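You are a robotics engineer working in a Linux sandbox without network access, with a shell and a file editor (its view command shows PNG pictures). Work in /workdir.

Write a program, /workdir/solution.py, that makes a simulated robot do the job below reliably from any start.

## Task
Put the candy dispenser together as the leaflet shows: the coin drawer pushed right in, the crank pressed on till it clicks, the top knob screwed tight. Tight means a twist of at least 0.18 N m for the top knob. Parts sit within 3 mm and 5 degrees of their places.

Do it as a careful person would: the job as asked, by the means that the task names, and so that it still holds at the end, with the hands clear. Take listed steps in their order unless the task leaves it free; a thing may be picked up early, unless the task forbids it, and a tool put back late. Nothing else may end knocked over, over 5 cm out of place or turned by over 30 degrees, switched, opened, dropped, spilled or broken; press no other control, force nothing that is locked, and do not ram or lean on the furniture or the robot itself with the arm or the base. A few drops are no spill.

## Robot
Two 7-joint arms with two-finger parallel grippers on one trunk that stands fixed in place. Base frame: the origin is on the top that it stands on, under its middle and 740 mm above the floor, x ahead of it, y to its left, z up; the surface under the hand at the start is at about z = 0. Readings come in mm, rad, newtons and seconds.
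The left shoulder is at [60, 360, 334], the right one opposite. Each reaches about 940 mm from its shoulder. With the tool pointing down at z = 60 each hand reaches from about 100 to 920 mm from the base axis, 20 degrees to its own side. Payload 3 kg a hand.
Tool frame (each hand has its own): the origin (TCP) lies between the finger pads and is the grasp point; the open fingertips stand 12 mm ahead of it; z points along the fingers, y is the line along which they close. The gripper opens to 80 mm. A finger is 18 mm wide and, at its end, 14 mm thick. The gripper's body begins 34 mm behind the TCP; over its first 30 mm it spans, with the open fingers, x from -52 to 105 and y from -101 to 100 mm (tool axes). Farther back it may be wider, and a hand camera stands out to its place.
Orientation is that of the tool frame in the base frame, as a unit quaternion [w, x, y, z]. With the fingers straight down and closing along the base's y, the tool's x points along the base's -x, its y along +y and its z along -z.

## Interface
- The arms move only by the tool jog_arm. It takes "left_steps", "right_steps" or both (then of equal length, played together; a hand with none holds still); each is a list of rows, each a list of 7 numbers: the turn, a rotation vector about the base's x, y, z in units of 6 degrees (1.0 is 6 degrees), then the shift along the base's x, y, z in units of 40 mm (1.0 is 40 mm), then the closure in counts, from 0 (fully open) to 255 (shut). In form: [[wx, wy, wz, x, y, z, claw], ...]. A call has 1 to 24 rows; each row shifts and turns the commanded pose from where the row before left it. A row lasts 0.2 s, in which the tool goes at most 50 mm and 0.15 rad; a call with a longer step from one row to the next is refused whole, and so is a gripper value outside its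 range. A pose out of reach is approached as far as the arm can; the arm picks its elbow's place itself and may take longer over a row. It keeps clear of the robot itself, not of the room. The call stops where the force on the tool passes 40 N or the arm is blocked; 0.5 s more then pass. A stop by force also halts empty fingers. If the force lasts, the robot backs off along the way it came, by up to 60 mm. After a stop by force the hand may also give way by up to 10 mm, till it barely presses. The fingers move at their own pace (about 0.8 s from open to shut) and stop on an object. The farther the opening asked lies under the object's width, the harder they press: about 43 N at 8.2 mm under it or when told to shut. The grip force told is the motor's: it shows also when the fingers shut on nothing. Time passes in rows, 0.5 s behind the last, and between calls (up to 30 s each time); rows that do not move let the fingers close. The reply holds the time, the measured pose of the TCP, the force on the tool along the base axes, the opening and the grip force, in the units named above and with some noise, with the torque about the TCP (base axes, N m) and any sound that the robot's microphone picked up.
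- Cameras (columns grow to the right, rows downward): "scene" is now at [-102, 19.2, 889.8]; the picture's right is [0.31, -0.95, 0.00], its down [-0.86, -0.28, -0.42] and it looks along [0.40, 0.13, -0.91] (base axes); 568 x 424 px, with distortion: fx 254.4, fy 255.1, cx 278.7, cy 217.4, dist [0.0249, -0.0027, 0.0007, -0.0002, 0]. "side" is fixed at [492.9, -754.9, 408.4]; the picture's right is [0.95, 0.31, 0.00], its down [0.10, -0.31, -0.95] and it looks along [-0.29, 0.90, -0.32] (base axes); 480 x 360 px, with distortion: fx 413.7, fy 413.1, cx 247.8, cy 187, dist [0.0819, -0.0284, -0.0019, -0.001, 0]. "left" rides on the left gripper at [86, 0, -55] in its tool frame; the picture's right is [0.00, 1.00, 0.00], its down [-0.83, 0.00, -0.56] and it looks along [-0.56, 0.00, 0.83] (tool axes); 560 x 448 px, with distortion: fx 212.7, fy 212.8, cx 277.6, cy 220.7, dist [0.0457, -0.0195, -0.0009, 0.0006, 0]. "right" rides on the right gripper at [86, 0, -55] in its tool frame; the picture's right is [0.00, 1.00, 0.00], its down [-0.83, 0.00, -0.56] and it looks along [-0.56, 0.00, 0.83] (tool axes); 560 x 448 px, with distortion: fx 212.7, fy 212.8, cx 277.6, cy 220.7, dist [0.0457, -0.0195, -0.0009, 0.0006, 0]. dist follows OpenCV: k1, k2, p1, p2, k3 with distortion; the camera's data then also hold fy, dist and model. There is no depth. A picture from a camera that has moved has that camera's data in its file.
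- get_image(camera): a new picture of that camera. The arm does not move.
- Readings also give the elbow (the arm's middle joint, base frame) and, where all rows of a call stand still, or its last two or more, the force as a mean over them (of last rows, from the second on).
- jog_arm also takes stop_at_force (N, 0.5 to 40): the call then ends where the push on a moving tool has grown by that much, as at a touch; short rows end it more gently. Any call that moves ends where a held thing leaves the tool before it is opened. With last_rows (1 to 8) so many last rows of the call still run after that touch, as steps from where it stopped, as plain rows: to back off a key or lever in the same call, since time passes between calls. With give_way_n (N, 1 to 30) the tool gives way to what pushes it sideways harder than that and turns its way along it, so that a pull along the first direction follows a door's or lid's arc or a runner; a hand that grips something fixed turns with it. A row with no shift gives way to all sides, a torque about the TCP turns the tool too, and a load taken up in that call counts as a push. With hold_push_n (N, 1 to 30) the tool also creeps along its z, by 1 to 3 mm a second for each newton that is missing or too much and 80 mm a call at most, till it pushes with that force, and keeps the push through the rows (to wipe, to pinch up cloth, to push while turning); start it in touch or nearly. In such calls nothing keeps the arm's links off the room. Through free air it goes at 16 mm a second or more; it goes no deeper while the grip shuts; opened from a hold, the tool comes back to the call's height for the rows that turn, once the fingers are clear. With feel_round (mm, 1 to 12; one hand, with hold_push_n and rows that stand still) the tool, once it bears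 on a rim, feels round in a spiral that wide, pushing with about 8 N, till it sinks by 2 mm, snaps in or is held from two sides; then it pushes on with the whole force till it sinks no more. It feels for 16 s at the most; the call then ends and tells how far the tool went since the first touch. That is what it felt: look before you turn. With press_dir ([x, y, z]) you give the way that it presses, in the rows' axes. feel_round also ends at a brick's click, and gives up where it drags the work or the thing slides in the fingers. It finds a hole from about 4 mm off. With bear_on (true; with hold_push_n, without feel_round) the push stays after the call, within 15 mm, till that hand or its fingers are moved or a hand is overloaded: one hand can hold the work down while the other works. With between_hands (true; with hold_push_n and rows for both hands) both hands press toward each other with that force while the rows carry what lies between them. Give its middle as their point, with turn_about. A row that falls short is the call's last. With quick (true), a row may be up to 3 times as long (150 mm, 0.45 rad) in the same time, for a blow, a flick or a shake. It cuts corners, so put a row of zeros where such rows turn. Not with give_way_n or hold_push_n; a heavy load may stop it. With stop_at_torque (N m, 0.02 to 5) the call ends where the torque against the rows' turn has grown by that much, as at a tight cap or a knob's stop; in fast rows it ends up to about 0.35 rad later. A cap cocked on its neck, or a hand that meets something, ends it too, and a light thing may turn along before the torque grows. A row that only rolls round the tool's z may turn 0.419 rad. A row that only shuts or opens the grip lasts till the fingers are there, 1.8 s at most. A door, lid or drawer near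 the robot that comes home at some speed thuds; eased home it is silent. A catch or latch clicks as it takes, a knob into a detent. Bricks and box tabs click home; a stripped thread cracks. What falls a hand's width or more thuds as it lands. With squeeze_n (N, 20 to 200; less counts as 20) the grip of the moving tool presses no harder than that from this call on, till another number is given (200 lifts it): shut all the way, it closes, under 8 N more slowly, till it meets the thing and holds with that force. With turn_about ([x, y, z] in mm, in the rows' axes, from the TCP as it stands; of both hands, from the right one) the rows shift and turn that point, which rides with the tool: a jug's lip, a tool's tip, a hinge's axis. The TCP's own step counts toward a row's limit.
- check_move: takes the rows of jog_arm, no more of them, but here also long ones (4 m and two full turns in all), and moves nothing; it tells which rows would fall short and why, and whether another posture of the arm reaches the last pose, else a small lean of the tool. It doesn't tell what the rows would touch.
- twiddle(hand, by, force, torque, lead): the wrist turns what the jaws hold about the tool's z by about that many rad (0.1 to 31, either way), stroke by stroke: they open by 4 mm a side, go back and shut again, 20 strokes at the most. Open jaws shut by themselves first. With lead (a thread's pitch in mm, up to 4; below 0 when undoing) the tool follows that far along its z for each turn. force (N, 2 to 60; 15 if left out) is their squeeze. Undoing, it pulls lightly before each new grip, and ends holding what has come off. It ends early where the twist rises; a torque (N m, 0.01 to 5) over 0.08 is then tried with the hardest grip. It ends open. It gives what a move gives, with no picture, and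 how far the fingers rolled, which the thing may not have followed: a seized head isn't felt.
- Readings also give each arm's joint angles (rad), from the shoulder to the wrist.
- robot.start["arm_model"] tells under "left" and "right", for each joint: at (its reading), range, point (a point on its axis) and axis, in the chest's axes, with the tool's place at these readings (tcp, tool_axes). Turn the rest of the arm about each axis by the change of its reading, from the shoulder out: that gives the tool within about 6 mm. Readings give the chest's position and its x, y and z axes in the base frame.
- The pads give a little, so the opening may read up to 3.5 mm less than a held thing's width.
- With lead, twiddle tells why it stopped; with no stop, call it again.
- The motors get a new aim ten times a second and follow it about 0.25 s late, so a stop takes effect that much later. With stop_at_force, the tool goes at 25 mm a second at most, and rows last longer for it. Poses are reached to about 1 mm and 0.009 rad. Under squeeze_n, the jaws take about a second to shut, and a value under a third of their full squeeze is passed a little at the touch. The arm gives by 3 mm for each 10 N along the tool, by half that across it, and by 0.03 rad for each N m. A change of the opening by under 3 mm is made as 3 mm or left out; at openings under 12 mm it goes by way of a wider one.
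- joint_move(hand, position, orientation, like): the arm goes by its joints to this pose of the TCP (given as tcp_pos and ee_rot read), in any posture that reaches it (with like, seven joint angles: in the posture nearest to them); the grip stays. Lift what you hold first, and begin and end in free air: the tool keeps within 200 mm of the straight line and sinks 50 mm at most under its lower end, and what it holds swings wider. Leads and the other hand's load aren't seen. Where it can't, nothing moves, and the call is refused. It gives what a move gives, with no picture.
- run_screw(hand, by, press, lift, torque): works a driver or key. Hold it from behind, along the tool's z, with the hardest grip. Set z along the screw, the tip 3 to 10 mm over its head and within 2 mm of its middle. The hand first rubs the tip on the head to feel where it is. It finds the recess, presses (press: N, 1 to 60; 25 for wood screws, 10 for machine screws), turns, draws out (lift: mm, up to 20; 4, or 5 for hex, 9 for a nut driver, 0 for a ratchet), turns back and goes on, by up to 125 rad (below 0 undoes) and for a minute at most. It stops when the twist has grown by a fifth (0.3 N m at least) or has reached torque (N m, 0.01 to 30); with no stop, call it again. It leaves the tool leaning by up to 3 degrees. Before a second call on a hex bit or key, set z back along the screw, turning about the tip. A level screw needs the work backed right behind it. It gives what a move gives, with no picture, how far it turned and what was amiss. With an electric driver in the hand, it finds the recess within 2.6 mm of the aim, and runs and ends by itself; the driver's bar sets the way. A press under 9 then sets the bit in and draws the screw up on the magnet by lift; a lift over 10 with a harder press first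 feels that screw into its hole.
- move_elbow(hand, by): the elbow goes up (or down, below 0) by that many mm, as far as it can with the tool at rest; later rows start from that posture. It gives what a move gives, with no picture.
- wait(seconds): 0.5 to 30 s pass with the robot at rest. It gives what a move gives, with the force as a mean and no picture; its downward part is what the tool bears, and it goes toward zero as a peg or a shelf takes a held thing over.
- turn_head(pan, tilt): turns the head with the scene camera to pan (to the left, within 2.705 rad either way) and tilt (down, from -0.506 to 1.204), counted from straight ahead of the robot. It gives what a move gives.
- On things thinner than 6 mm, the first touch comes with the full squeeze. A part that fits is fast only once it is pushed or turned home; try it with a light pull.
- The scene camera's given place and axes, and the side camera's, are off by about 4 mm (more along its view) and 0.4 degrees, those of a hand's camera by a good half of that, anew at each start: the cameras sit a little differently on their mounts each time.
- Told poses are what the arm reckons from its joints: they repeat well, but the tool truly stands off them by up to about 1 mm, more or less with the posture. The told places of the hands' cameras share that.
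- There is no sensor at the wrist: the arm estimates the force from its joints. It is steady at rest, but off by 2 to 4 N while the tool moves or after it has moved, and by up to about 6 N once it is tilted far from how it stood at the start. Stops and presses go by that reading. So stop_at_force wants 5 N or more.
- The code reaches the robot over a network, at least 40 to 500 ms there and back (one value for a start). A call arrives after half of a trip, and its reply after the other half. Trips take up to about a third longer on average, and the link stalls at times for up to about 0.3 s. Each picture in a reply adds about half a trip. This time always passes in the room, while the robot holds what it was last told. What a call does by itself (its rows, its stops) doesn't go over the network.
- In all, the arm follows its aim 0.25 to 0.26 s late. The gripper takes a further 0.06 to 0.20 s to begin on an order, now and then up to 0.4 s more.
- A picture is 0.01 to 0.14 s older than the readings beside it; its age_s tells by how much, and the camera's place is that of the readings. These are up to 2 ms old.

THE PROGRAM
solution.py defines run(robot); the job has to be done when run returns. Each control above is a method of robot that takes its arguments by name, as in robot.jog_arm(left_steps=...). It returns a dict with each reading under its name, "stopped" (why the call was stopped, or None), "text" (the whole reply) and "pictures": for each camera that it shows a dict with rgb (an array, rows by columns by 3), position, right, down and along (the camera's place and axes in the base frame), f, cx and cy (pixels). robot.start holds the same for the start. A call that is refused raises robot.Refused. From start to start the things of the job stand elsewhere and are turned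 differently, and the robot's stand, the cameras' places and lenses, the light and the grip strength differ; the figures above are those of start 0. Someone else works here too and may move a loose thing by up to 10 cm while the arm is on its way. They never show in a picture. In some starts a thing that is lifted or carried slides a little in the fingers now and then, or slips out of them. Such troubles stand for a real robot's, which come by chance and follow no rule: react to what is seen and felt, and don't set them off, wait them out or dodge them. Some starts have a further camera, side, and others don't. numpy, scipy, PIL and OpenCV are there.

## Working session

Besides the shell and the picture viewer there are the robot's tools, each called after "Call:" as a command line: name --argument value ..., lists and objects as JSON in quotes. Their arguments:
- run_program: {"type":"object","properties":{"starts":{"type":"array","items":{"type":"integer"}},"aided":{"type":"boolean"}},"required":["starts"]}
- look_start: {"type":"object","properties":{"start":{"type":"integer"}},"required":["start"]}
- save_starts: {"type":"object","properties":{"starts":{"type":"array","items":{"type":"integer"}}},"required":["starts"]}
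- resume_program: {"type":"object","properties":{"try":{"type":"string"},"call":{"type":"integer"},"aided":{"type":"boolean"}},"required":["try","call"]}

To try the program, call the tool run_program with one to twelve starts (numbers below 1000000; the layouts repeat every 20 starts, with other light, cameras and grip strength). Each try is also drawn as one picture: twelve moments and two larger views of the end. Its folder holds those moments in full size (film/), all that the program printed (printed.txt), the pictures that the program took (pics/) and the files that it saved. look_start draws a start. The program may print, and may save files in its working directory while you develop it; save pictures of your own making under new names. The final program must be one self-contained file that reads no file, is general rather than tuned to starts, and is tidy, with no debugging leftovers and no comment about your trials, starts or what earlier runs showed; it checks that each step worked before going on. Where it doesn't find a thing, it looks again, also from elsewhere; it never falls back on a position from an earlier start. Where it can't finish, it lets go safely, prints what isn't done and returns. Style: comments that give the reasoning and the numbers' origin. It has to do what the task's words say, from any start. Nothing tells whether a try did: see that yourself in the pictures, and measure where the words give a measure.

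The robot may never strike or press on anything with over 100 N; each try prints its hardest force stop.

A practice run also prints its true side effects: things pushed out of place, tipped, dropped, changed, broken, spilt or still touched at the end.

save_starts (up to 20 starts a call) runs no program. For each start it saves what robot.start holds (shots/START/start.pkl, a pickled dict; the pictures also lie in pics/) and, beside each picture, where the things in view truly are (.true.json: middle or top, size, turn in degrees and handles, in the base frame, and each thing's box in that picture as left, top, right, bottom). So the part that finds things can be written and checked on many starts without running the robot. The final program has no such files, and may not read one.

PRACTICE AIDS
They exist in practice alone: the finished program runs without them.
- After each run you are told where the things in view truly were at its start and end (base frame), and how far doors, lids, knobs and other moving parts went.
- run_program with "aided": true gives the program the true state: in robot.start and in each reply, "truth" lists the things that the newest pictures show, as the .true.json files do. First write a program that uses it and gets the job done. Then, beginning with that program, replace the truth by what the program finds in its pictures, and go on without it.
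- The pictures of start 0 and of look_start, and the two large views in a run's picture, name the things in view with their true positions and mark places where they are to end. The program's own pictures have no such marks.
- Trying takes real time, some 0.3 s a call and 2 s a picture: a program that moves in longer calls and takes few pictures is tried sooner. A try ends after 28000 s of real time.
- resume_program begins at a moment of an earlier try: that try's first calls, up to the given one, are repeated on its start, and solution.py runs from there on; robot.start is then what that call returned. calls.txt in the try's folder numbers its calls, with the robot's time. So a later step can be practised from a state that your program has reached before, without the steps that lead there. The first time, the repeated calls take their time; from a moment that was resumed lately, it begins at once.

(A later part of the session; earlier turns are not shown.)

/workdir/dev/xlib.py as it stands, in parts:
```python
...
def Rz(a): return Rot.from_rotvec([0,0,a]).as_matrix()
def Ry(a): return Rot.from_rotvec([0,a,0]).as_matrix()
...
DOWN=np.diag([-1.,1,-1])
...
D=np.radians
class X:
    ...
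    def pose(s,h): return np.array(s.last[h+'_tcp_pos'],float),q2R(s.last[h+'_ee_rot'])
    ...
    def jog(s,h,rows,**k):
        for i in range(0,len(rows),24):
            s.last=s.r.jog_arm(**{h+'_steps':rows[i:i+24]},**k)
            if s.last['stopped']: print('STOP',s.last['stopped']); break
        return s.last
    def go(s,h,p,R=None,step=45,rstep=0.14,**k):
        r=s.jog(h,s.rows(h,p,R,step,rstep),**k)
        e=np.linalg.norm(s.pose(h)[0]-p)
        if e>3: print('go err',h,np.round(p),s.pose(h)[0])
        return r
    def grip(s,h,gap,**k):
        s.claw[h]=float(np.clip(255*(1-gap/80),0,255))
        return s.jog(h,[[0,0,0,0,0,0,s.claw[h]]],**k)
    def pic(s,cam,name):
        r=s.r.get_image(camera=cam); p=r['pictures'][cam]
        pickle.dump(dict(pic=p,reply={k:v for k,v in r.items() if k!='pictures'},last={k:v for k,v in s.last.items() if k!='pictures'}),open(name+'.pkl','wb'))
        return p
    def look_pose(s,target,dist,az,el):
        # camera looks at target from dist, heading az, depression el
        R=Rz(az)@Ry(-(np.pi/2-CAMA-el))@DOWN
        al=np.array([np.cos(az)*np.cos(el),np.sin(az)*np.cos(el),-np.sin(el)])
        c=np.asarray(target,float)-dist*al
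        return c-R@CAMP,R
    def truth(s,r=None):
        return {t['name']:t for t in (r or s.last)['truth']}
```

```bash
cd /workdir; ls runs/003_start2 runs/003_start2/pics; cat runs/003_start2/calls.txt | cut -c1-200; cat > dev/mont.py <<'EOF'
import sys,pickle,numpy as np,cv2
from PIL import Image
def load(f):
    if f.endswith('.pkl'): return pickle.load(open(f,'rb'))['pic']['rgb']
    return np.array(Image.open(f).convert('RGB'))
def mont(ims,out,cols=3,scale=1,labels=None):
    ims=[cv2.resize(i,None,fx=scale,fy=scale,interpolation=cv2.INTER_CUBIC) if scale!=1 else i.copy() for i in ims]
    h=max(i.shape[0] for i in ims); w=max(i.shape[1] for i in ims)
    rows=(len(ims)+cols-1)//cols
    W=np.zeros((rows*h,cols*w,3),np.uint8)
    for k,i in enumerate(ims):
        i=np.ascontiguousarray(i)
        if labels: cv2.putText(i,str(labels[k]),(3,14),0,0.5,(255,255,0),1)
        W[k//cols*h:k//cols*h+i.shape[0],k%cols*w:k%cols*w+i.shape[1]]=i
    Image.fromarray(W).save(out)
EOF
python3 -c "
import sys; sys.path.insert(0,'dev')
from mont import *
import glob
f=sorted(glob.glob('runs/003_start2/leaf_0*.pkl')); print(f)
mont([load(i)[::-1,::-1][90:400,80:480] for i in f],'pics/m1.png',2,2)
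"
```

```text
runs/003_start2:
calls.txt
film
film.png
leaf_0_-145.pkl
leaf_0_-50.pkl
leaf_0_140.pkl
leaf_0_45.pkl
leaf_1_-145.pkl
leaf_1_-50.pkl
leaf_2_-145.pkl
leaf_2_-50.pkl
pics
printed.txt
solution.py

runs/003_start2/pics:
000_left.json
000_left.png
000_right.json
000_right.png
000_scene.json
000_scene.png
000_side.json
000_side.png
003_right.json
003_right.png
005_right.json
005_right.png
008_right.json
008_right.png
010_right.json
010_right.png
012_right.json
012_right.png
014_right.json
014_right.png
017_right.json
017_right.png
019_right.json
019_right.png
1 1.4 s jog_arm
2 3.0 s jog_arm
3 3.0 s get_image
4 4.3 s jog_arm
5 4.3 s get_image
6 5.6 s jog_arm
7 5.7 s get_image
8 6.9 s jog_arm
9 7.0 s get_image
10 8.0 s jog_arm
11 8.0 s get_image
12 9.3 s jog_arm
13 9.3 s get_image
14 10.6 s jog_arm
15 10.7 s get_image
16 11.9 s jog_arm
17 12.0 s get_image
['runs/003_start2/leaf_0_-145.pkl', 'runs/003_start2/leaf_0_-50.pkl', 'runs/003_start2/leaf_0_140.pkl', 'runs/003_start2/leaf_0_45.pkl']
```

View /workdir/pics/m1.png

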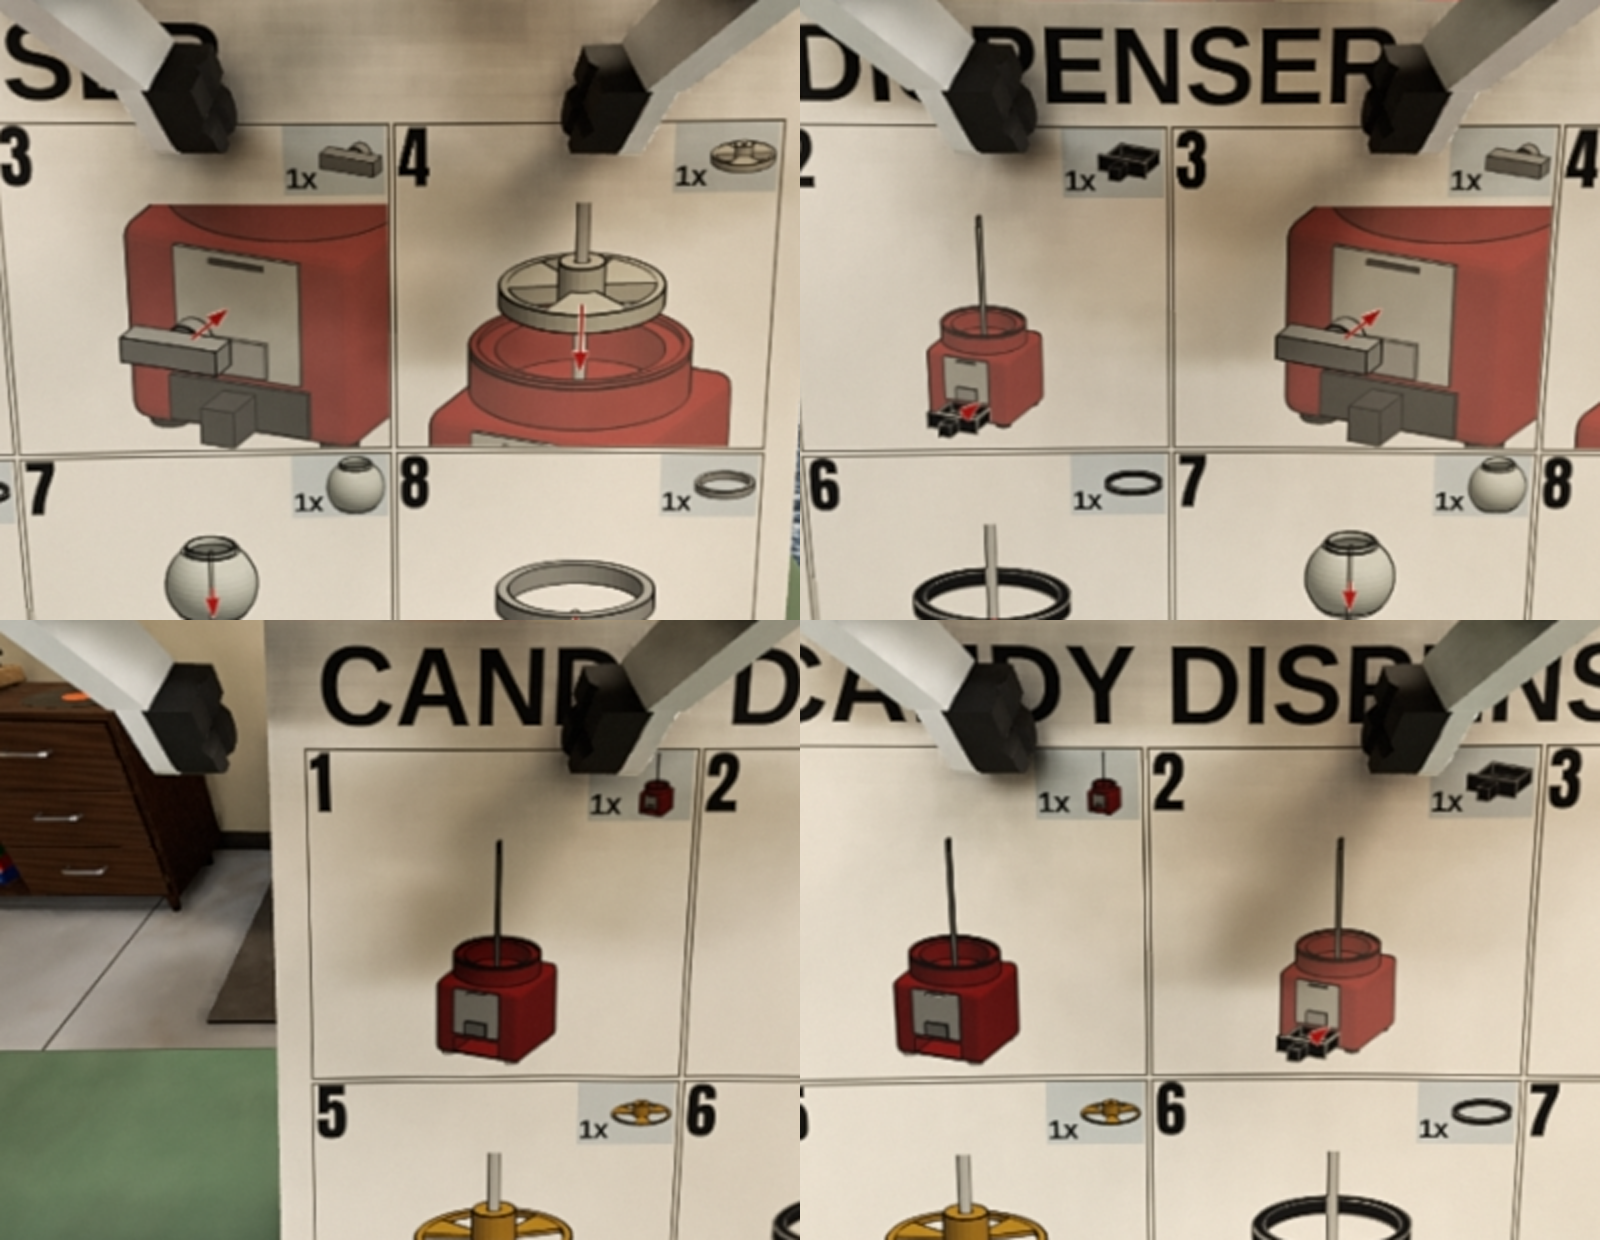

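```bash
cd /workdir; python3 -c "
import sys; sys.path.insert(0,'dev')
from mont import *
import glob
f=['runs/003_start2/leaf_1_-145.pkl','runs/003_start2/leaf_1_-50.pkl','runs/003_start2/leaf_2_-145.pkl','runs/003_start2/leaf_2_-50.pkl']
mont([load(i)[::-1,::-1][130:400,80:520] for i in f],'pics/m1.png',2,1.8)
"
cat > dev/e2.py <<'EOF'
def run(robot):
    x=X(robot); T=x.truth(robot.start)
    def views(h,name,tag,lst,dz=0):
        c=np.array(T[name]['centre'],float); c[2]+=dz
        for k,(dist,az,el) in enumerate(lst):
            p,R=x.look_pose(c,dist,D(az),D(el))
            if k==0:
                p0,R0=x.pose(h); x.go(h,[p0[0],p0[1],340]); x.go(h,[p[0],p[1],340],R)
            x.go(h,p,R); x.pic(h,f'{tag}_{k}')
    h='right'
    x.go(h,[420,-100,350],DOWN)
    views(h,'dispenser crank','crank',[(135,0,90),(150,0,60),(150,50,60),(150,-60,60)])
    views(h,'top knob','knob',[(135,30,90),(150,30,56)])
    views(h,'top ring','ring',[(145,60,90),(170,60,65)])
    views(h,'globe gasket','gasket',[(150,90,90),(180,30,65)])
    views(h,'guard plate','guard',[(135,90,90),(160,90,60)])
    p0,R0=x.pose(h); x.go(h,[p0[0],p0[1],300]); x.go(h,[300,-200,300],Rz(D(100))@DOWN)
    b=np.array(T['candy dispenser base']['centre'],float); f=D(T['candy dispenser base']['yaw']-90); n=np.array([np.cos(f),np.sin(f),0])
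    t=b+n*55; t[2]=55
    for k,(dist,az,el) in enumerate([(200,0,45),(160,0,30),(150,-35,30)]):
        p,R=x.look_pose(t,dist,f+np.pi+D(az),D(el))
        x.go(h,p,R); x.pic(h,f'front_{k}')
    p0,R0=x.pose(h); x.go(h,p0+n*40+[0,0,200])
    x.go(h,[350,-250,350],DOWN)
    h='left'
    views(h,'dispenser dome','dome',[(145,0,90),(160,0,56)])
    views(h,'dispenser globe','globe',[(185,0,90),(210,0,56)])
    views(h,'coin drawer','drawer',[(140,90,90),(160,90,56),(160,30,56)])
    p0,R0=x.pose(h); x.go(h,[p0[0],p0[1],340]);x.go(h,[330,330,340],DOWN)
    views(h,'candy dispenser base','top',[(270,-60,90),(280,-60,70)],-10)
    p0,R0=x.pose(h); x.go(h,[330,330,340],DOWN)
    views(h,'dispensing wheel','wheel',[(140,0,90),(160,0,65)])
EOF
cat dev/xlib.py dev/e2.py > solution.py
```

```text
(no output)
```

View /workdir/pics/m1.png

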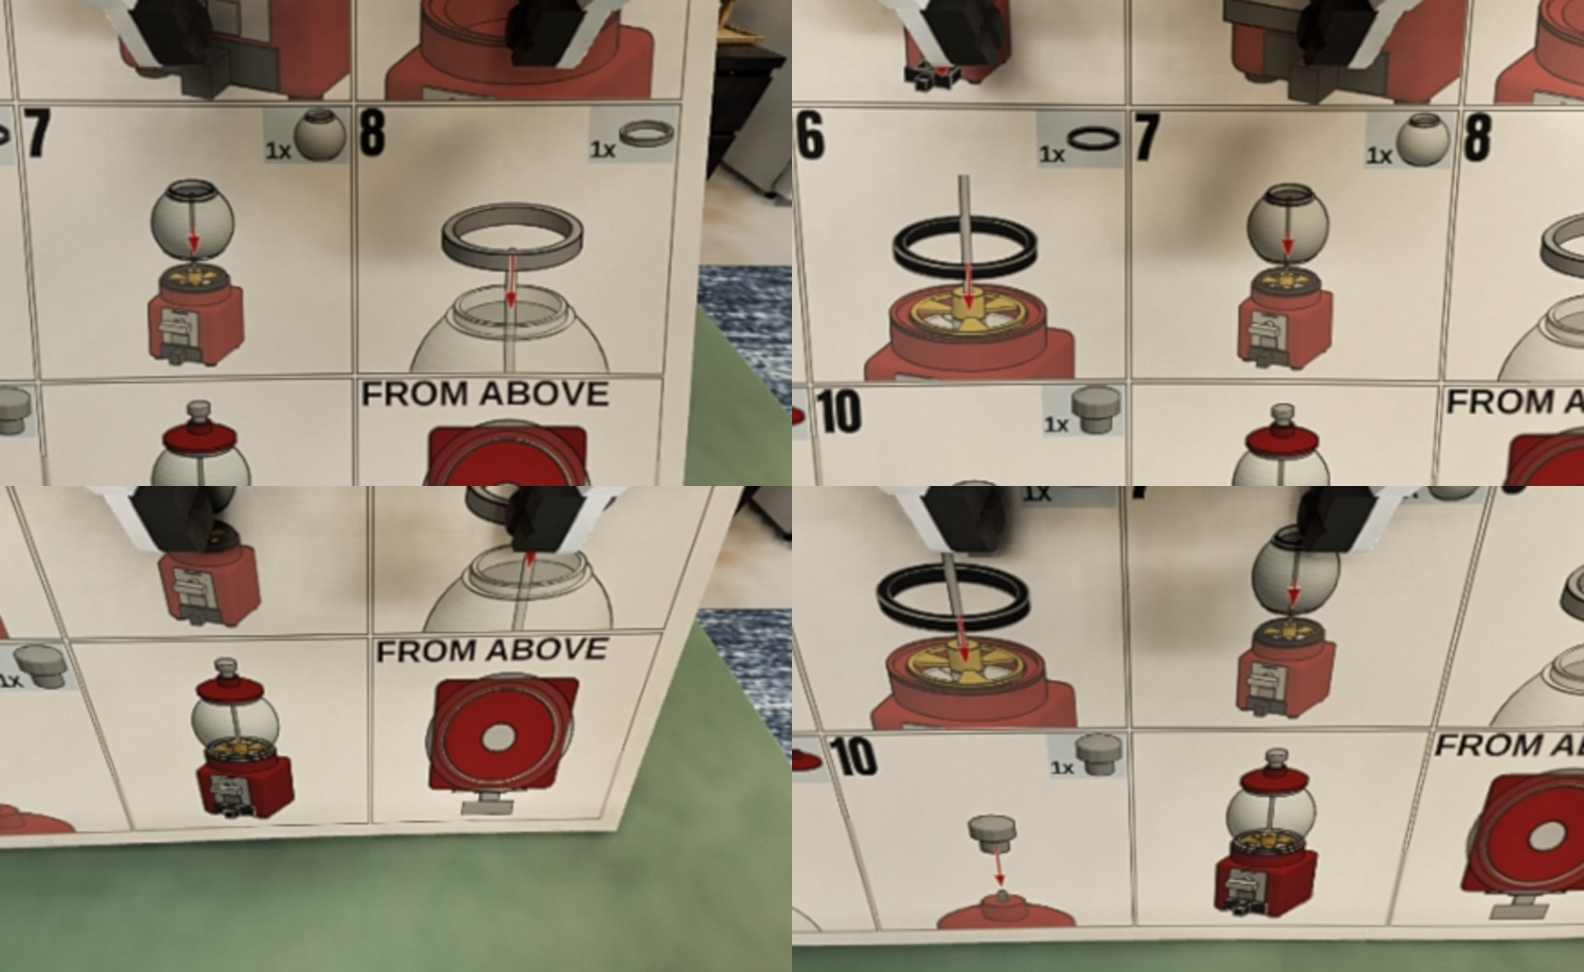

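Call:
run_program --starts '[2]' --aided true

```text
start 2: the program ran to its end; ended at 109 s after 80 calls; force stops 2, the hardest at 149 N; side effects: none; picture: runs/004_start2/film.png
truly, at the start (base frame, mm): candy dispenser base middle [221.0, 138.0, 134.0], turned 24.0 degrees; dispensing wheel middle [211.0, 299.0, 11.0], turned 98.0 degrees; guard plate middle [63.0, -184.0, 9.0], turned -179.0 degrees; globe gasket middle [184.0, -17.0, 5.0], turned 113.0 degrees; dispenser globe middle [479.0, 302.0, 53.0], turned -159.0 degrees; top ring middle [393.0, 1.0, 6.0], turned -62.0 degrees; dispenser dome middle [453.0, 538.0, 14.0], turned -121.0 degrees; coin drawer middle [237.0, 600.0, 11.0], turned 103.0 degrees; dispenser crank middle [345.0, -187.0, 9.0], turned 75.0 degrees; top knob middle [293.0, 9.0, 13.0], turned -34.0 degrees; leaflet middle [592.0, -123.0, 133.0], turned -89.0 degrees
truly, at the end (base frame, mm): candy dispenser base middle [218.0, 137.0, 134.0], turned 20.0 degrees; dispensing wheel middle [211.0, 299.0, 11.0], turned 98.0 degrees; guard plate middle [63.0, -184.0, 9.0], turned -179.0 degrees; globe gasket middle [184.0, -17.0, 5.0], turned 113.0 degrees; dispenser globe middle [479.0, 302.0, 53.0], turned -159.0 degrees; top ring middle [393.0, 1.0, 6.0], turned -62.0 degrees; dispenser dome middle [453.0, 538.0, 14.0], turned -121.0 degrees; coin drawer middle [296.0, 586.0, 11.0], turned 103.0 degrees; dispenser crank middle [345.0, -187.0, 9.0], turned 75.0 degrees; top knob middle [293.0, 9.0, 13.0], turned -34.0 degrees; leaflet middle [592.0, -123.0, 133.0], turned -89.0 degrees
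STOP stopped in row 7 (right hand): the force on the tool passed its limit at 93 N (the readings are from after the stop); the commanded pose is now the measured one
go err right [328.  29.  54.] [331.1  29.8  62.1]
STOP stopped in row 7 (right hand): the force on the tool passed its limit at 149 N (the readings are from after the stop); the commanded pose is now the measured one
go err right [184.  23.  61.] [182.8  23.4 120.2]
go err right [  63. -182.   86.] [  64.  -164.6   70.5]
go err left [220. 299.  88.] [234.  298.5  74.1]
```

```bash
cd /workdir; python3 -c "
import sys; sys.path.insert(0,'dev')
from mont import *
d='runs/004_start2/'
f='crank_0 crank_1 crank_2 crank_3 knob_0 knob_1 drawer_0 drawer_1'.split()
mont([load(d+i+'.pkl')[::-1,::-1][160:290,215:345] for i in f],'pics/m1.png',4,3,f)
f='ring_0 ring_1 gasket_0 guard_0 guard_1 dome_0 dome_1 globe_0 globe_1 wheel_0 wheel_1 top_0'.split()
mont([load(d+i+'.pkl')[::-1,::-1][135:315,190:370] for i in f],'pics/m2.png',4,2.2,f)
f='front_0 front_1 front_2 top_1'.split()
mont([load(d+i+'.pkl')[::-1,::-1][90:330,130:430] for i in f],'pics/m3.png',2,2.5,f)
"
```

```text
(no output)
```

View /workdir/pics/m1.png

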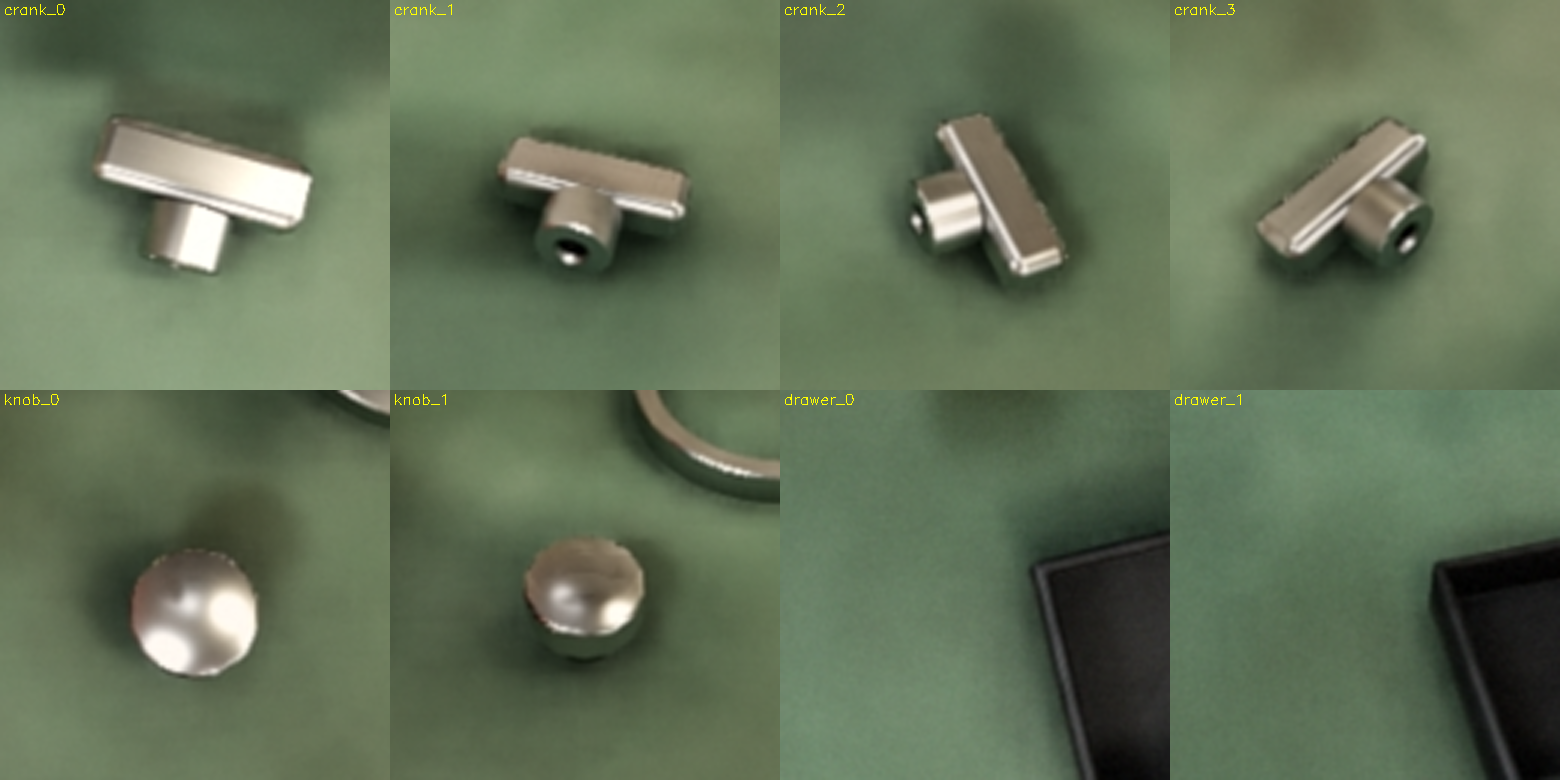

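View /workdir/pics/m2.png

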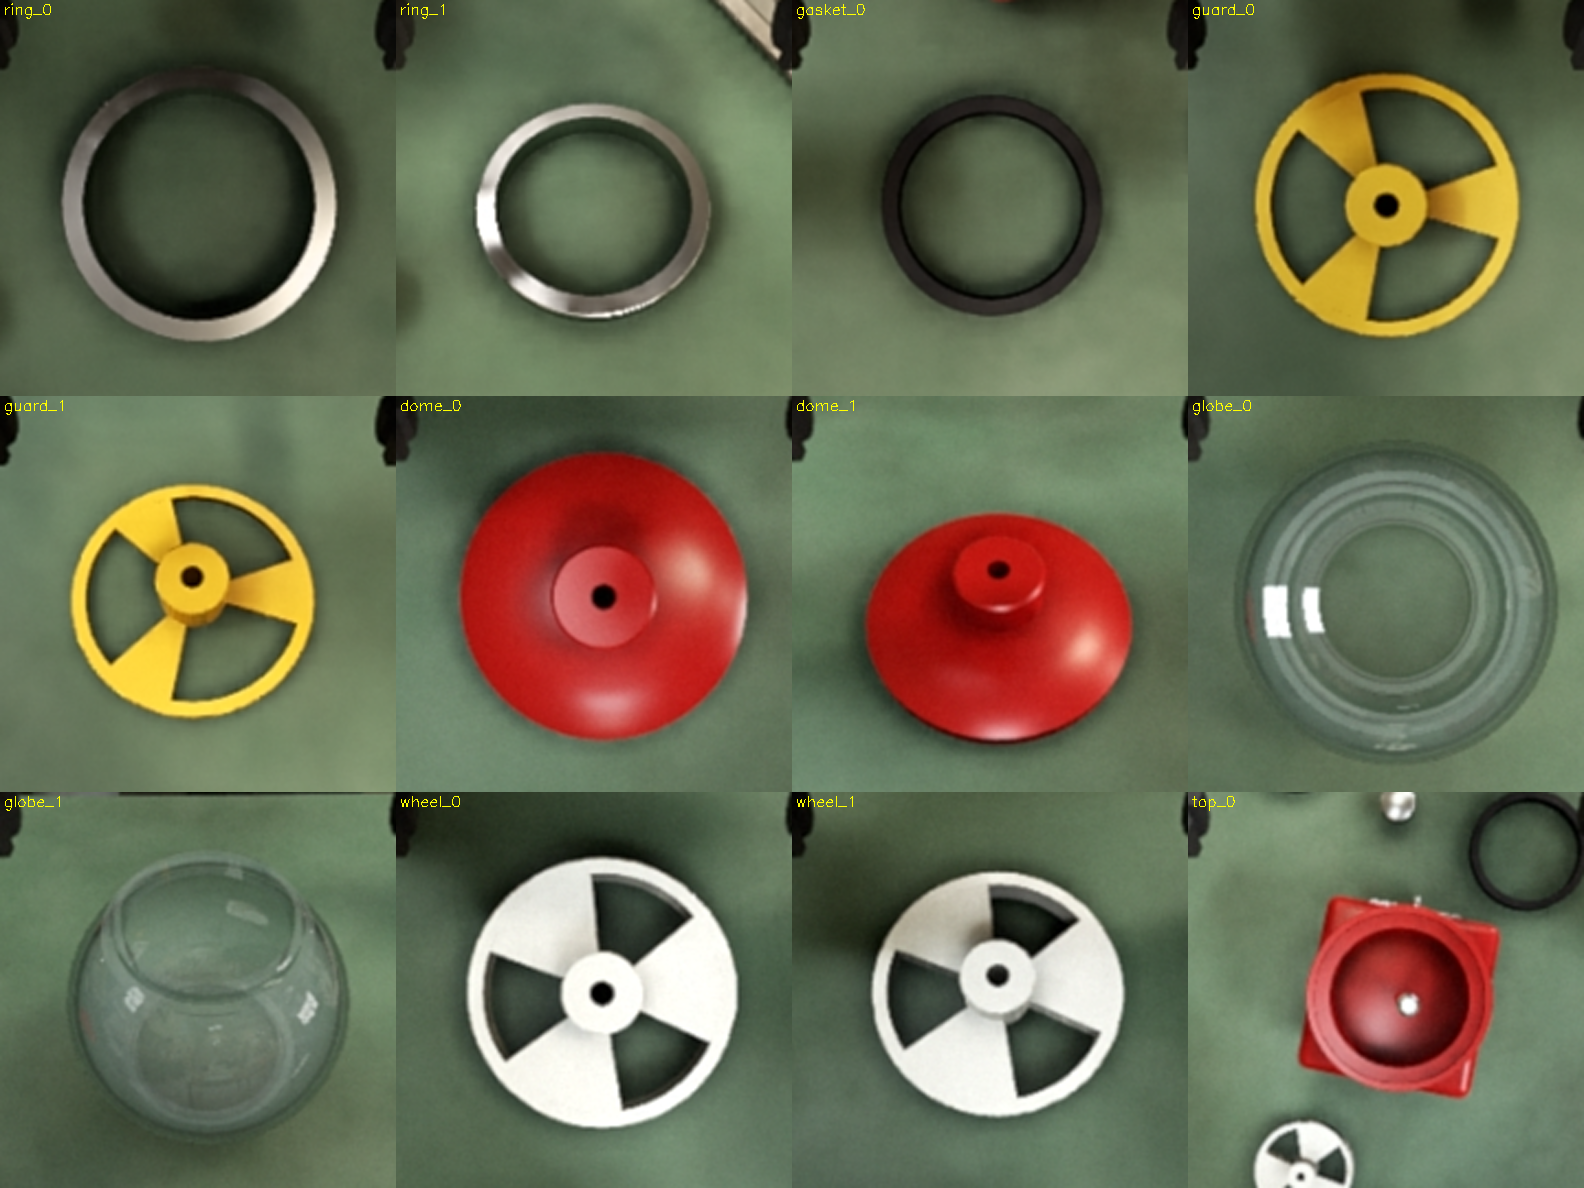

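View /workdir/pics/m3.png

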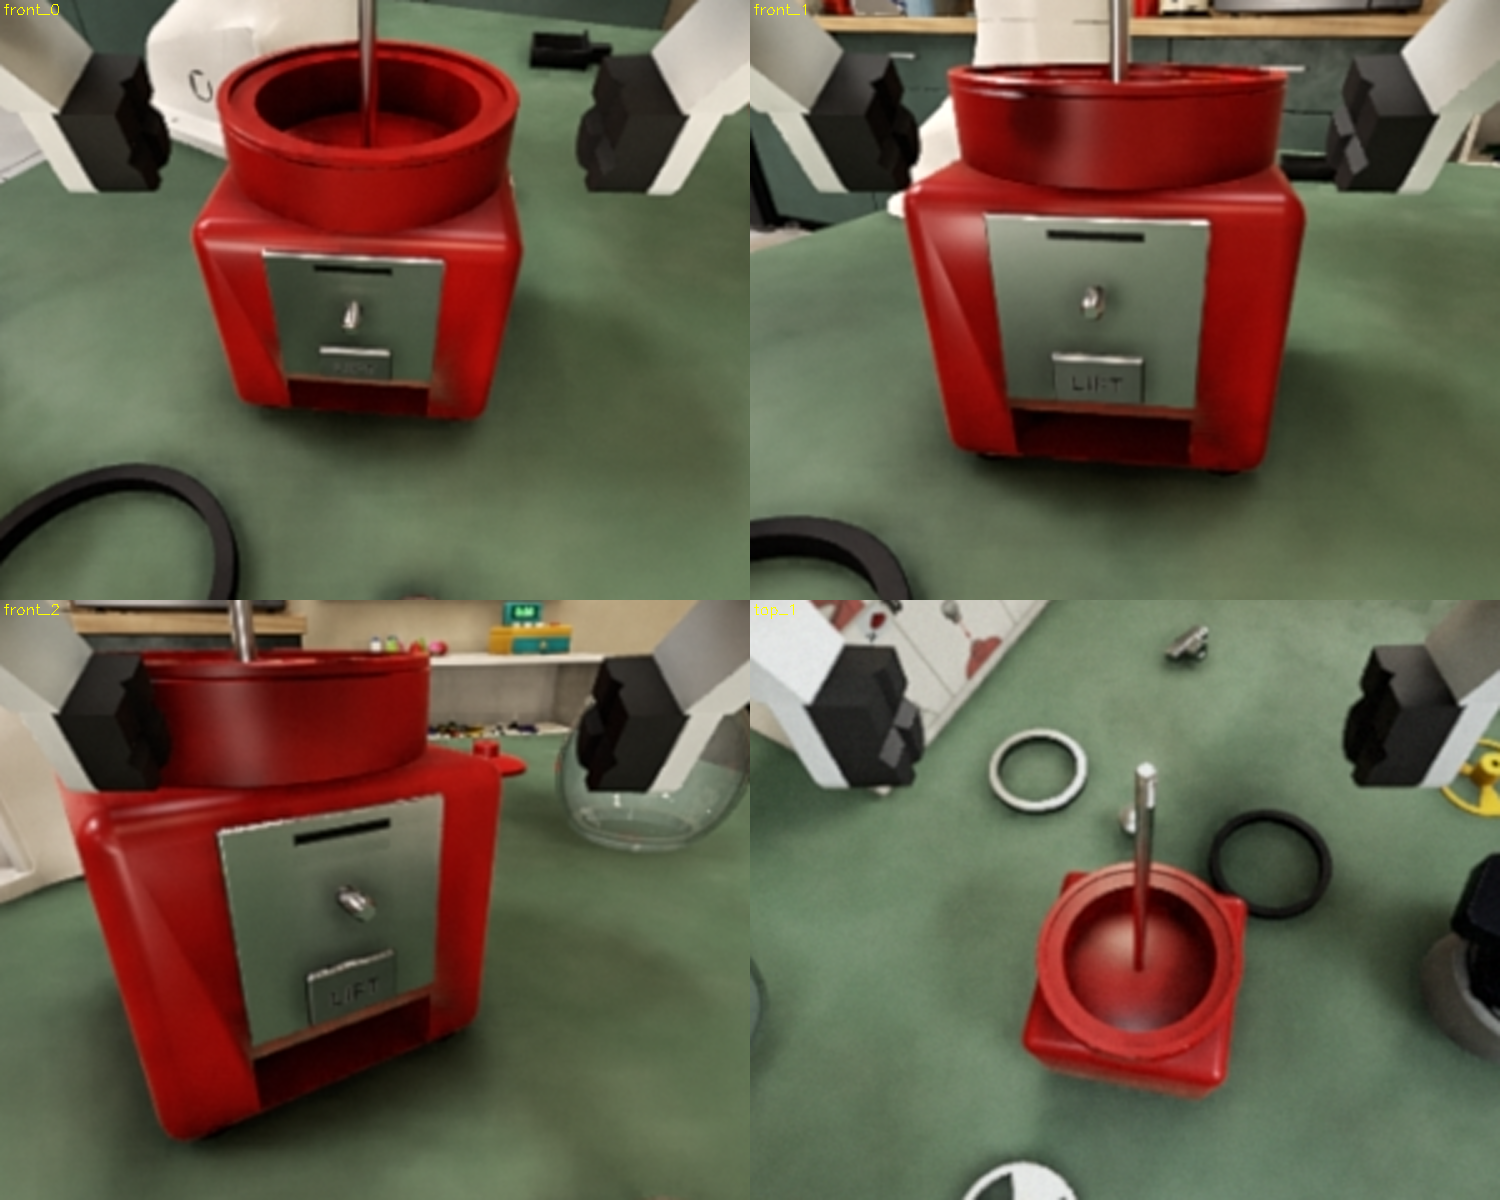

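View /workdir/runs/004_start2/film.png

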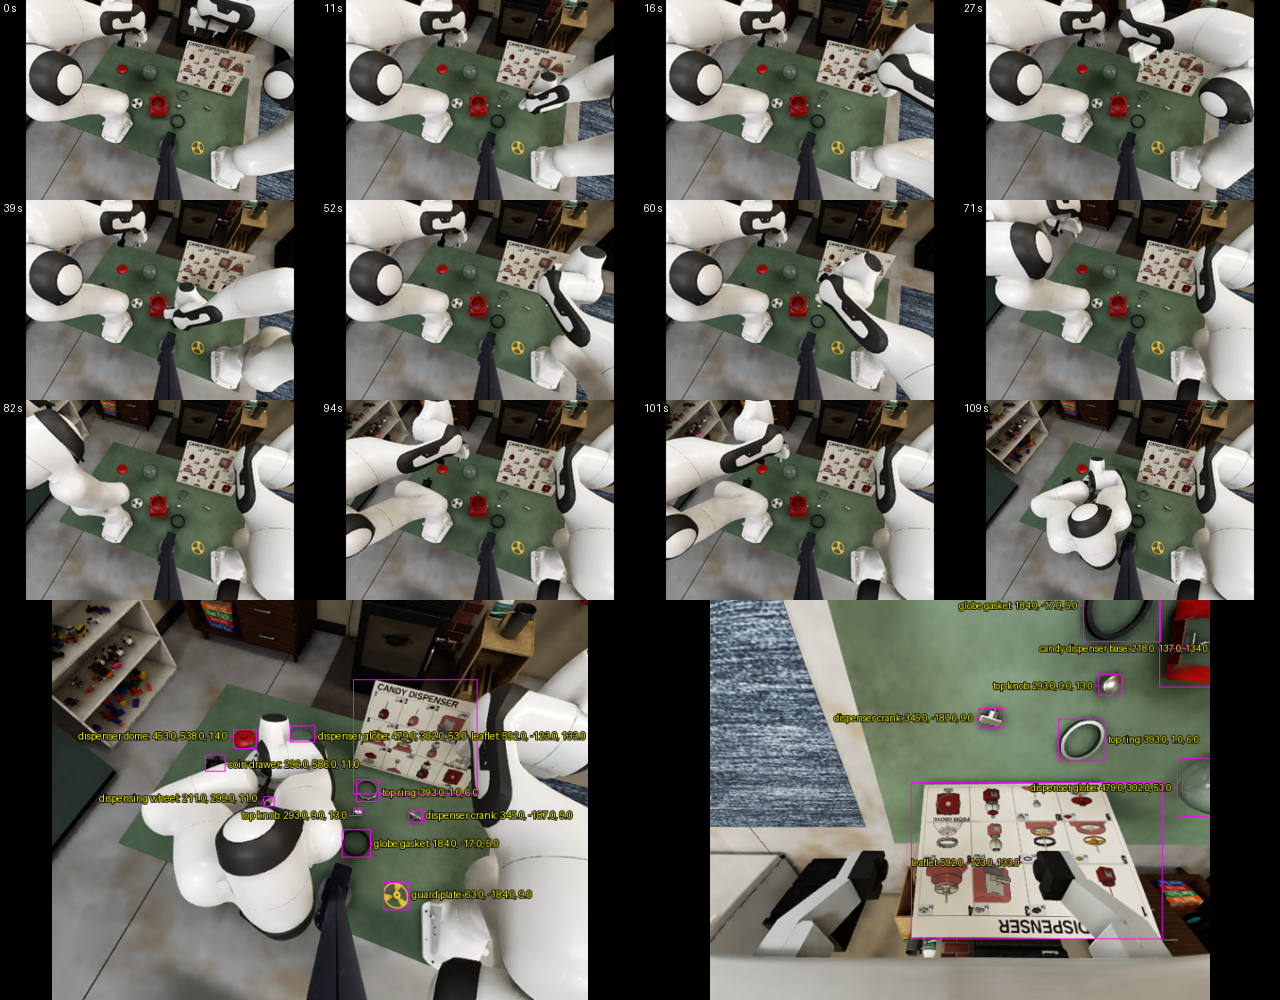

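```bash
cd /workdir; ls runs/004_start2/film; python3 -c "
import sys; sys.path.insert(0,'dev')
from mont import *
d='runs/004_start2/'
f='drawer_0 drawer_1 drawer_2'.split()
mont([load(d+i+'.pkl')[::-1,::-1][120:340,250:480] for i in f],'pics/m1.png',3,2.2,f)
"; sed -n 1,200p runs/004_start2/calls.txt | tr '\n' ';' | cut -c1-1500
```

```text
00_0s.png
01_11s.png
02_16s.png
03_27s.png
04_39s.png
05_52s.png
06_60s.png
07_71s.png
08_82s.png
09_94s.png
10_101s.png
11_109s.png
1 2.3 s jog_arm;2 3.1 s jog_arm;3 5.5 s jog_arm;4 7.5 s jog_arm;5 7.6 s get_image;6 9.0 s jog_arm;7 9.1 s get_image;8 11.1 s jog_arm;9 11.2 s get_image;10 14.6 s jog_arm;11 14.7 s get_image;12 16.5 s jog_arm;13 19.5 s jog_arm;14 21.7 s jog_arm;15 21.8 s get_image;16 23.5 s jog_arm;17 23.5 s get_image;18 25.5 s jog_arm;19 27.3 s jog_arm;20 29.5 s jog_arm;21 29.6 s get_image;22 31.0 s jog_arm;23 31.1 s get_image;24 32.9 s jog_arm;25 34.6 s jog_arm;26 36.6 s jog_arm;27 36.7 s get_image;28 39.2 s jog_arm;29 39.3 s get_image;30 41.1 s jog_arm;31 43.5 s jog_arm;32 45.5 s jog_arm;33 45.5 s get_image;34 48.4 s jog_arm;35 48.4 s get_image;36 50.5 s jog_arm;37 52.3 s jog_arm;38 54.2 s jog_arm;39 54.3 s get_image;40 55.4 s jog_arm;41 55.4 s get_image;42 57.0 s jog_arm;43 57.1 s get_image;44 60.0 s jog_arm;45 62.8 s jog_arm;46 63.6 s jog_arm;47 65.2 s jog_arm;48 67.2 s jog_arm;49 67.2 s get_image;50 68.8 s jog_arm;51 68.9 s get_image;52 70.7 s jog_arm;53 73.3 s jog_arm;54 74.9 s jog_arm;55 75.2 s get_image;56 76.8 s jog_arm;57 76.9 s get_image;58 79.0 s jog_arm;59 82.0 s jog_arm;60 84.0 s jog_arm;61 84.1 s get_image;62 86.0 s jog_arm;63 86.1 s get_image;64 88.3 s jog_arm;65 88.4 s get_image;66 90.3 s jog_arm;67 93.0 s jog_arm;68 93.8 s jog_arm;69 96.2 s jog_arm;70 96.9 s jog_arm;71 97.0 s get_image;72 98.2 s jog_arm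;73 98.3 s get_image;74 100.7 s jog_arm;75 101.5 s jog_arm;76 103.1 s jog_arm;77 105.1 s jog_arm;78 105.1 s get_image;79 108.9 s jog_arm;80 109.0 s get_image;
```

View /workdir/pics/m1.png

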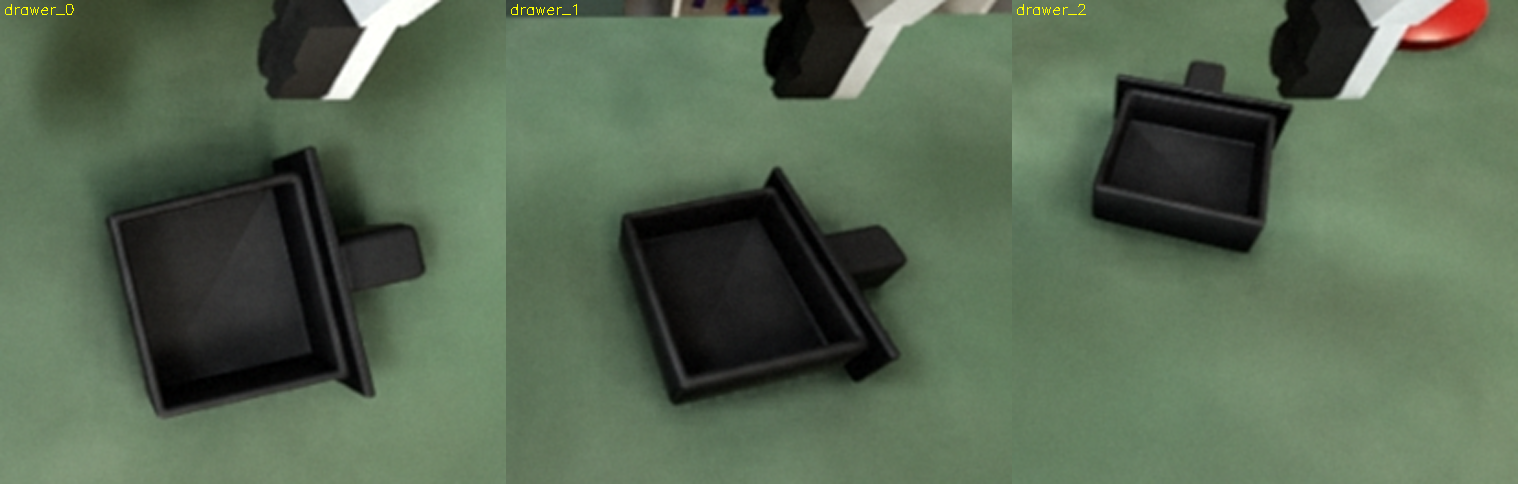

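```bash
cd /workdir; cat > dev/e3.py <<'EOF'
def run(robot):
    x=X(robot); T=x.truth(robot.start)
    x.go('left',[350,200,400],DOWN)
    x.go('right',[400,-200,450],DOWN)
    for k,(t,d,az,el) in enumerate([([330,200,460],330,90,0),([330,200,440],230,90,0),([330,200,440],300,60,-15)]):
        p,R=x.look_pose(t,d,D(az),D(el)); x.go('right',p,R); x.pic('right',f'hand_{k}')
    p,R=x.look_pose([330,200,440],260,D(90),0); x.go('right',p,R)
    x.go('left',[350,200,400],Rz(D(90))@DOWN); x.pic('right','hand_3')
    x.grip('left',0); x.pic('right','hand_4'); x.pic('left','own_0')
    x.go('left',[350,200,400],Rz(D(-90))@DOWN); x.pic('right','hand_5')
    x.go('right',[350,-300,450],DOWN)
    # probe the table
    x.go('left',[400,560,300],Rz(D(0))@DOWN)
    for tilt in [0,20,30,40,50,60,70,80,-15,-25,-35,-45]:
        R=Rz(D(45))@Ry(-D(tilt))@DOWN
        t=D(tilt)
        zs=max(12*np.cos(t)+9*abs(np.sin(t)), 52*np.sin(t)-34*np.cos(t), -105*np.sin(t)-34*np.cos(t), 75*np.sin(t)-110*np.cos(t))+12
        c=np.array([520,640,0.]) if tilt>=0 else np.array([400,560,0.])
        x.go('left',c+[0,0,120],R)
        x.go('left',c+[0,0,zs],R,step=20)
        r=x.jog('left',x.rows('left',c+[0,0,-5],R,step=3),stop_at_force=8)
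        print('tilt',tilt,r['left_tcp_pos'],r['left_wrist_force'],r['left_moment'],r['left_joint angles'])
        x.go('left',c+[0,0,120],R)
EOF
cat dev/xlib.py dev/e3.py > solution.py
```

```text
(no output)
```

Call:
run_program --starts '[4]' --aided true

```text
start 4: the program ran to its end; ended at 119 s after 71 calls; force stops 0; side effects: none; picture: runs/005_start4/film.png
truly, at the start (base frame, mm): candy dispenser base middle [160.0, -149.0, 134.0], turned 34.0 degrees; dispensing wheel middle [238.0, 32.0, 11.0], turned 132.0 degrees; guard plate middle [353.0, -512.0, 9.0], turned 179.0 degrees; globe gasket middle [210.0, -329.0, 5.0], turned 95.0 degrees; dispenser globe middle [459.0, 7.0, 53.0], turned 1.0 degrees; top ring middle [398.0, -381.0, 6.0], turned 2.0 degrees; dispenser dome middle [497.0, 208.0, 14.0], turned 88.0 degrees; coin drawer middle [177.0, 244.0, 11.0], turned 37.0 degrees; dispenser crank middle [167.0, -604.0, 9.0], turned 148.0 degrees; top knob middle [109.0, -455.0, 13.0], turned -147.0 degrees; leaflet middle [594.0, -420.0, 133.0], turned -90.0 degrees
truly, at the end (base frame, mm): candy dispenser base middle [160.0, -149.0, 134.0], turned 34.0 degrees; dispensing wheel middle [238.0, 32.0, 11.0], turned 132.0 degrees; guard plate middle [353.0, -512.0, 9.0], turned 179.0 degrees; globe gasket middle [210.0, -329.0, 5.0], turned 95.0 degrees; dispenser globe middle [459.0, 7.0, 53.0], turned 1.0 degrees; top ring middle [398.0, -381.0, 6.0], turned 2.0 degrees; dispenser dome middle [497.0, 208.0, 14.0], turned 88.0 degrees; coin drawer middle [177.0, 244.0, 11.0], turned 37.0 degrees; dispenser crank middle [167.0, -604.0, 9.0], turned 148.0 degrees; top knob middle [109.0, -455.0, 13.0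], turned -147.0 degrees
tilt 0 [519.8, 640.1, -4.7] [0.9, 1.3, -1.4] [-0.13, 0.18, 0.05] [-0.01, 0.716, -0.457, 2.149, 0.752, 0.436, -0.281]
tilt 20 [520.2, 640.8, -4.6] [0.2, 0.9, -1.9] [-0.13, -0.12, 0.08] [-0.417, 0.688, 0.042, 2.279, 0.826, -0.225, -0.442]
tilt 30 [519.6, 640.8, -5.9] [1.8, 0.9, -1.2] [-0.02, 0.24, 0.19] [-0.548, 0.754, 0.15, 2.346, 0.55, -0.524, -0.227]
go err left [520. 640.  27.] [520.  639.5  83.4]
tilt 40 [521.5, 640.1, 72.5] [3.0, 0.1, -1.6] [0.1, 0.24, 0.03] [0.115, 0.663, -0.599, 2.524, -0.035, -0.574, 0.56]
go err left [520. 640.  30.] [520.6 640.1 119.7]
tilt 50 [521.9, 640.2, 118.2] [1.0, -0.8, -1.1] [0.09, 0.07, 0.03] [0.185, 0.546, -0.653, 2.581, 0.049, -0.567, 0.459]
go err left [520. 640.  40.] [521.7 640.1 119. ]
tilt 60 [534.3, 636.8, 85.4] [1.9, -0.4, -2.4] [0.31, -0.03, 0.16] [0.456, 0.838, -0.857, 2.513, 0.028, -0.569, 0.775]
go err left [520. 640. 120.] [534.3 636.8  85.4]
go err left [520. 640. 120.] [534.5 636.6  86.9]
go err left [520. 640.  49.] [534.5 636.5  86.9]
tilt 70 [534.0, 636.0, 87.1] [1.7, 0.5, -2.8] [0.21, -0.03, 0.06] [0.48, 0.853, -0.867, 2.517, 0.059, -0.569, 0.775]
go err left [520. 640. 120.] [534.  636.   87.1]
go err left [520. 640. 120.] [533.9 635.9  89.4]
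go err left [520. 640.  67.] [533.8 636.   89.3]
tilt 80 [532.9, 632.3, 83.3] [0.7, 0.2, -3.9] [0.26, -0.3, 0.07] [0.689, 1.1, -1.011, 2.52, 0.049, -0.572, 1.075]
go err left [520. 640. 120.] [532.2 632.2  84.3]
tilt -15 [400.6, 560.1, -5.2] [-0.2, 0.7, -0.9] [-0.05, -0.08, 0.24] [-0.319, 0.469, -0.175, 2.496, 0.36, 0.461, -0.042]
tilt -25 [399.5, 559.5, -4.3] [0.6, 1.5, -1.5] [-0.26, 0.01, 0.06] [-0.3, 0.515, -0.222, 2.384, 0.337, 0.705, -0.038]
tilt -35 [399.2, 560.6, -5.3] [-0.1, 3.3, -2.4] [-0.38, 0.03, 0.31] [-0.318, 0.595, -0.237, 2.243, 0.326, 0.955, -0.047]
tilt -45 [400.1, 560.3, -4.4] [1.5, 0.5, -1.5] [-0.04, 0.26, 0.07] [-0.346, 0.686, -0.237, 2.098, 0.318, 1.187, -0.052]
```

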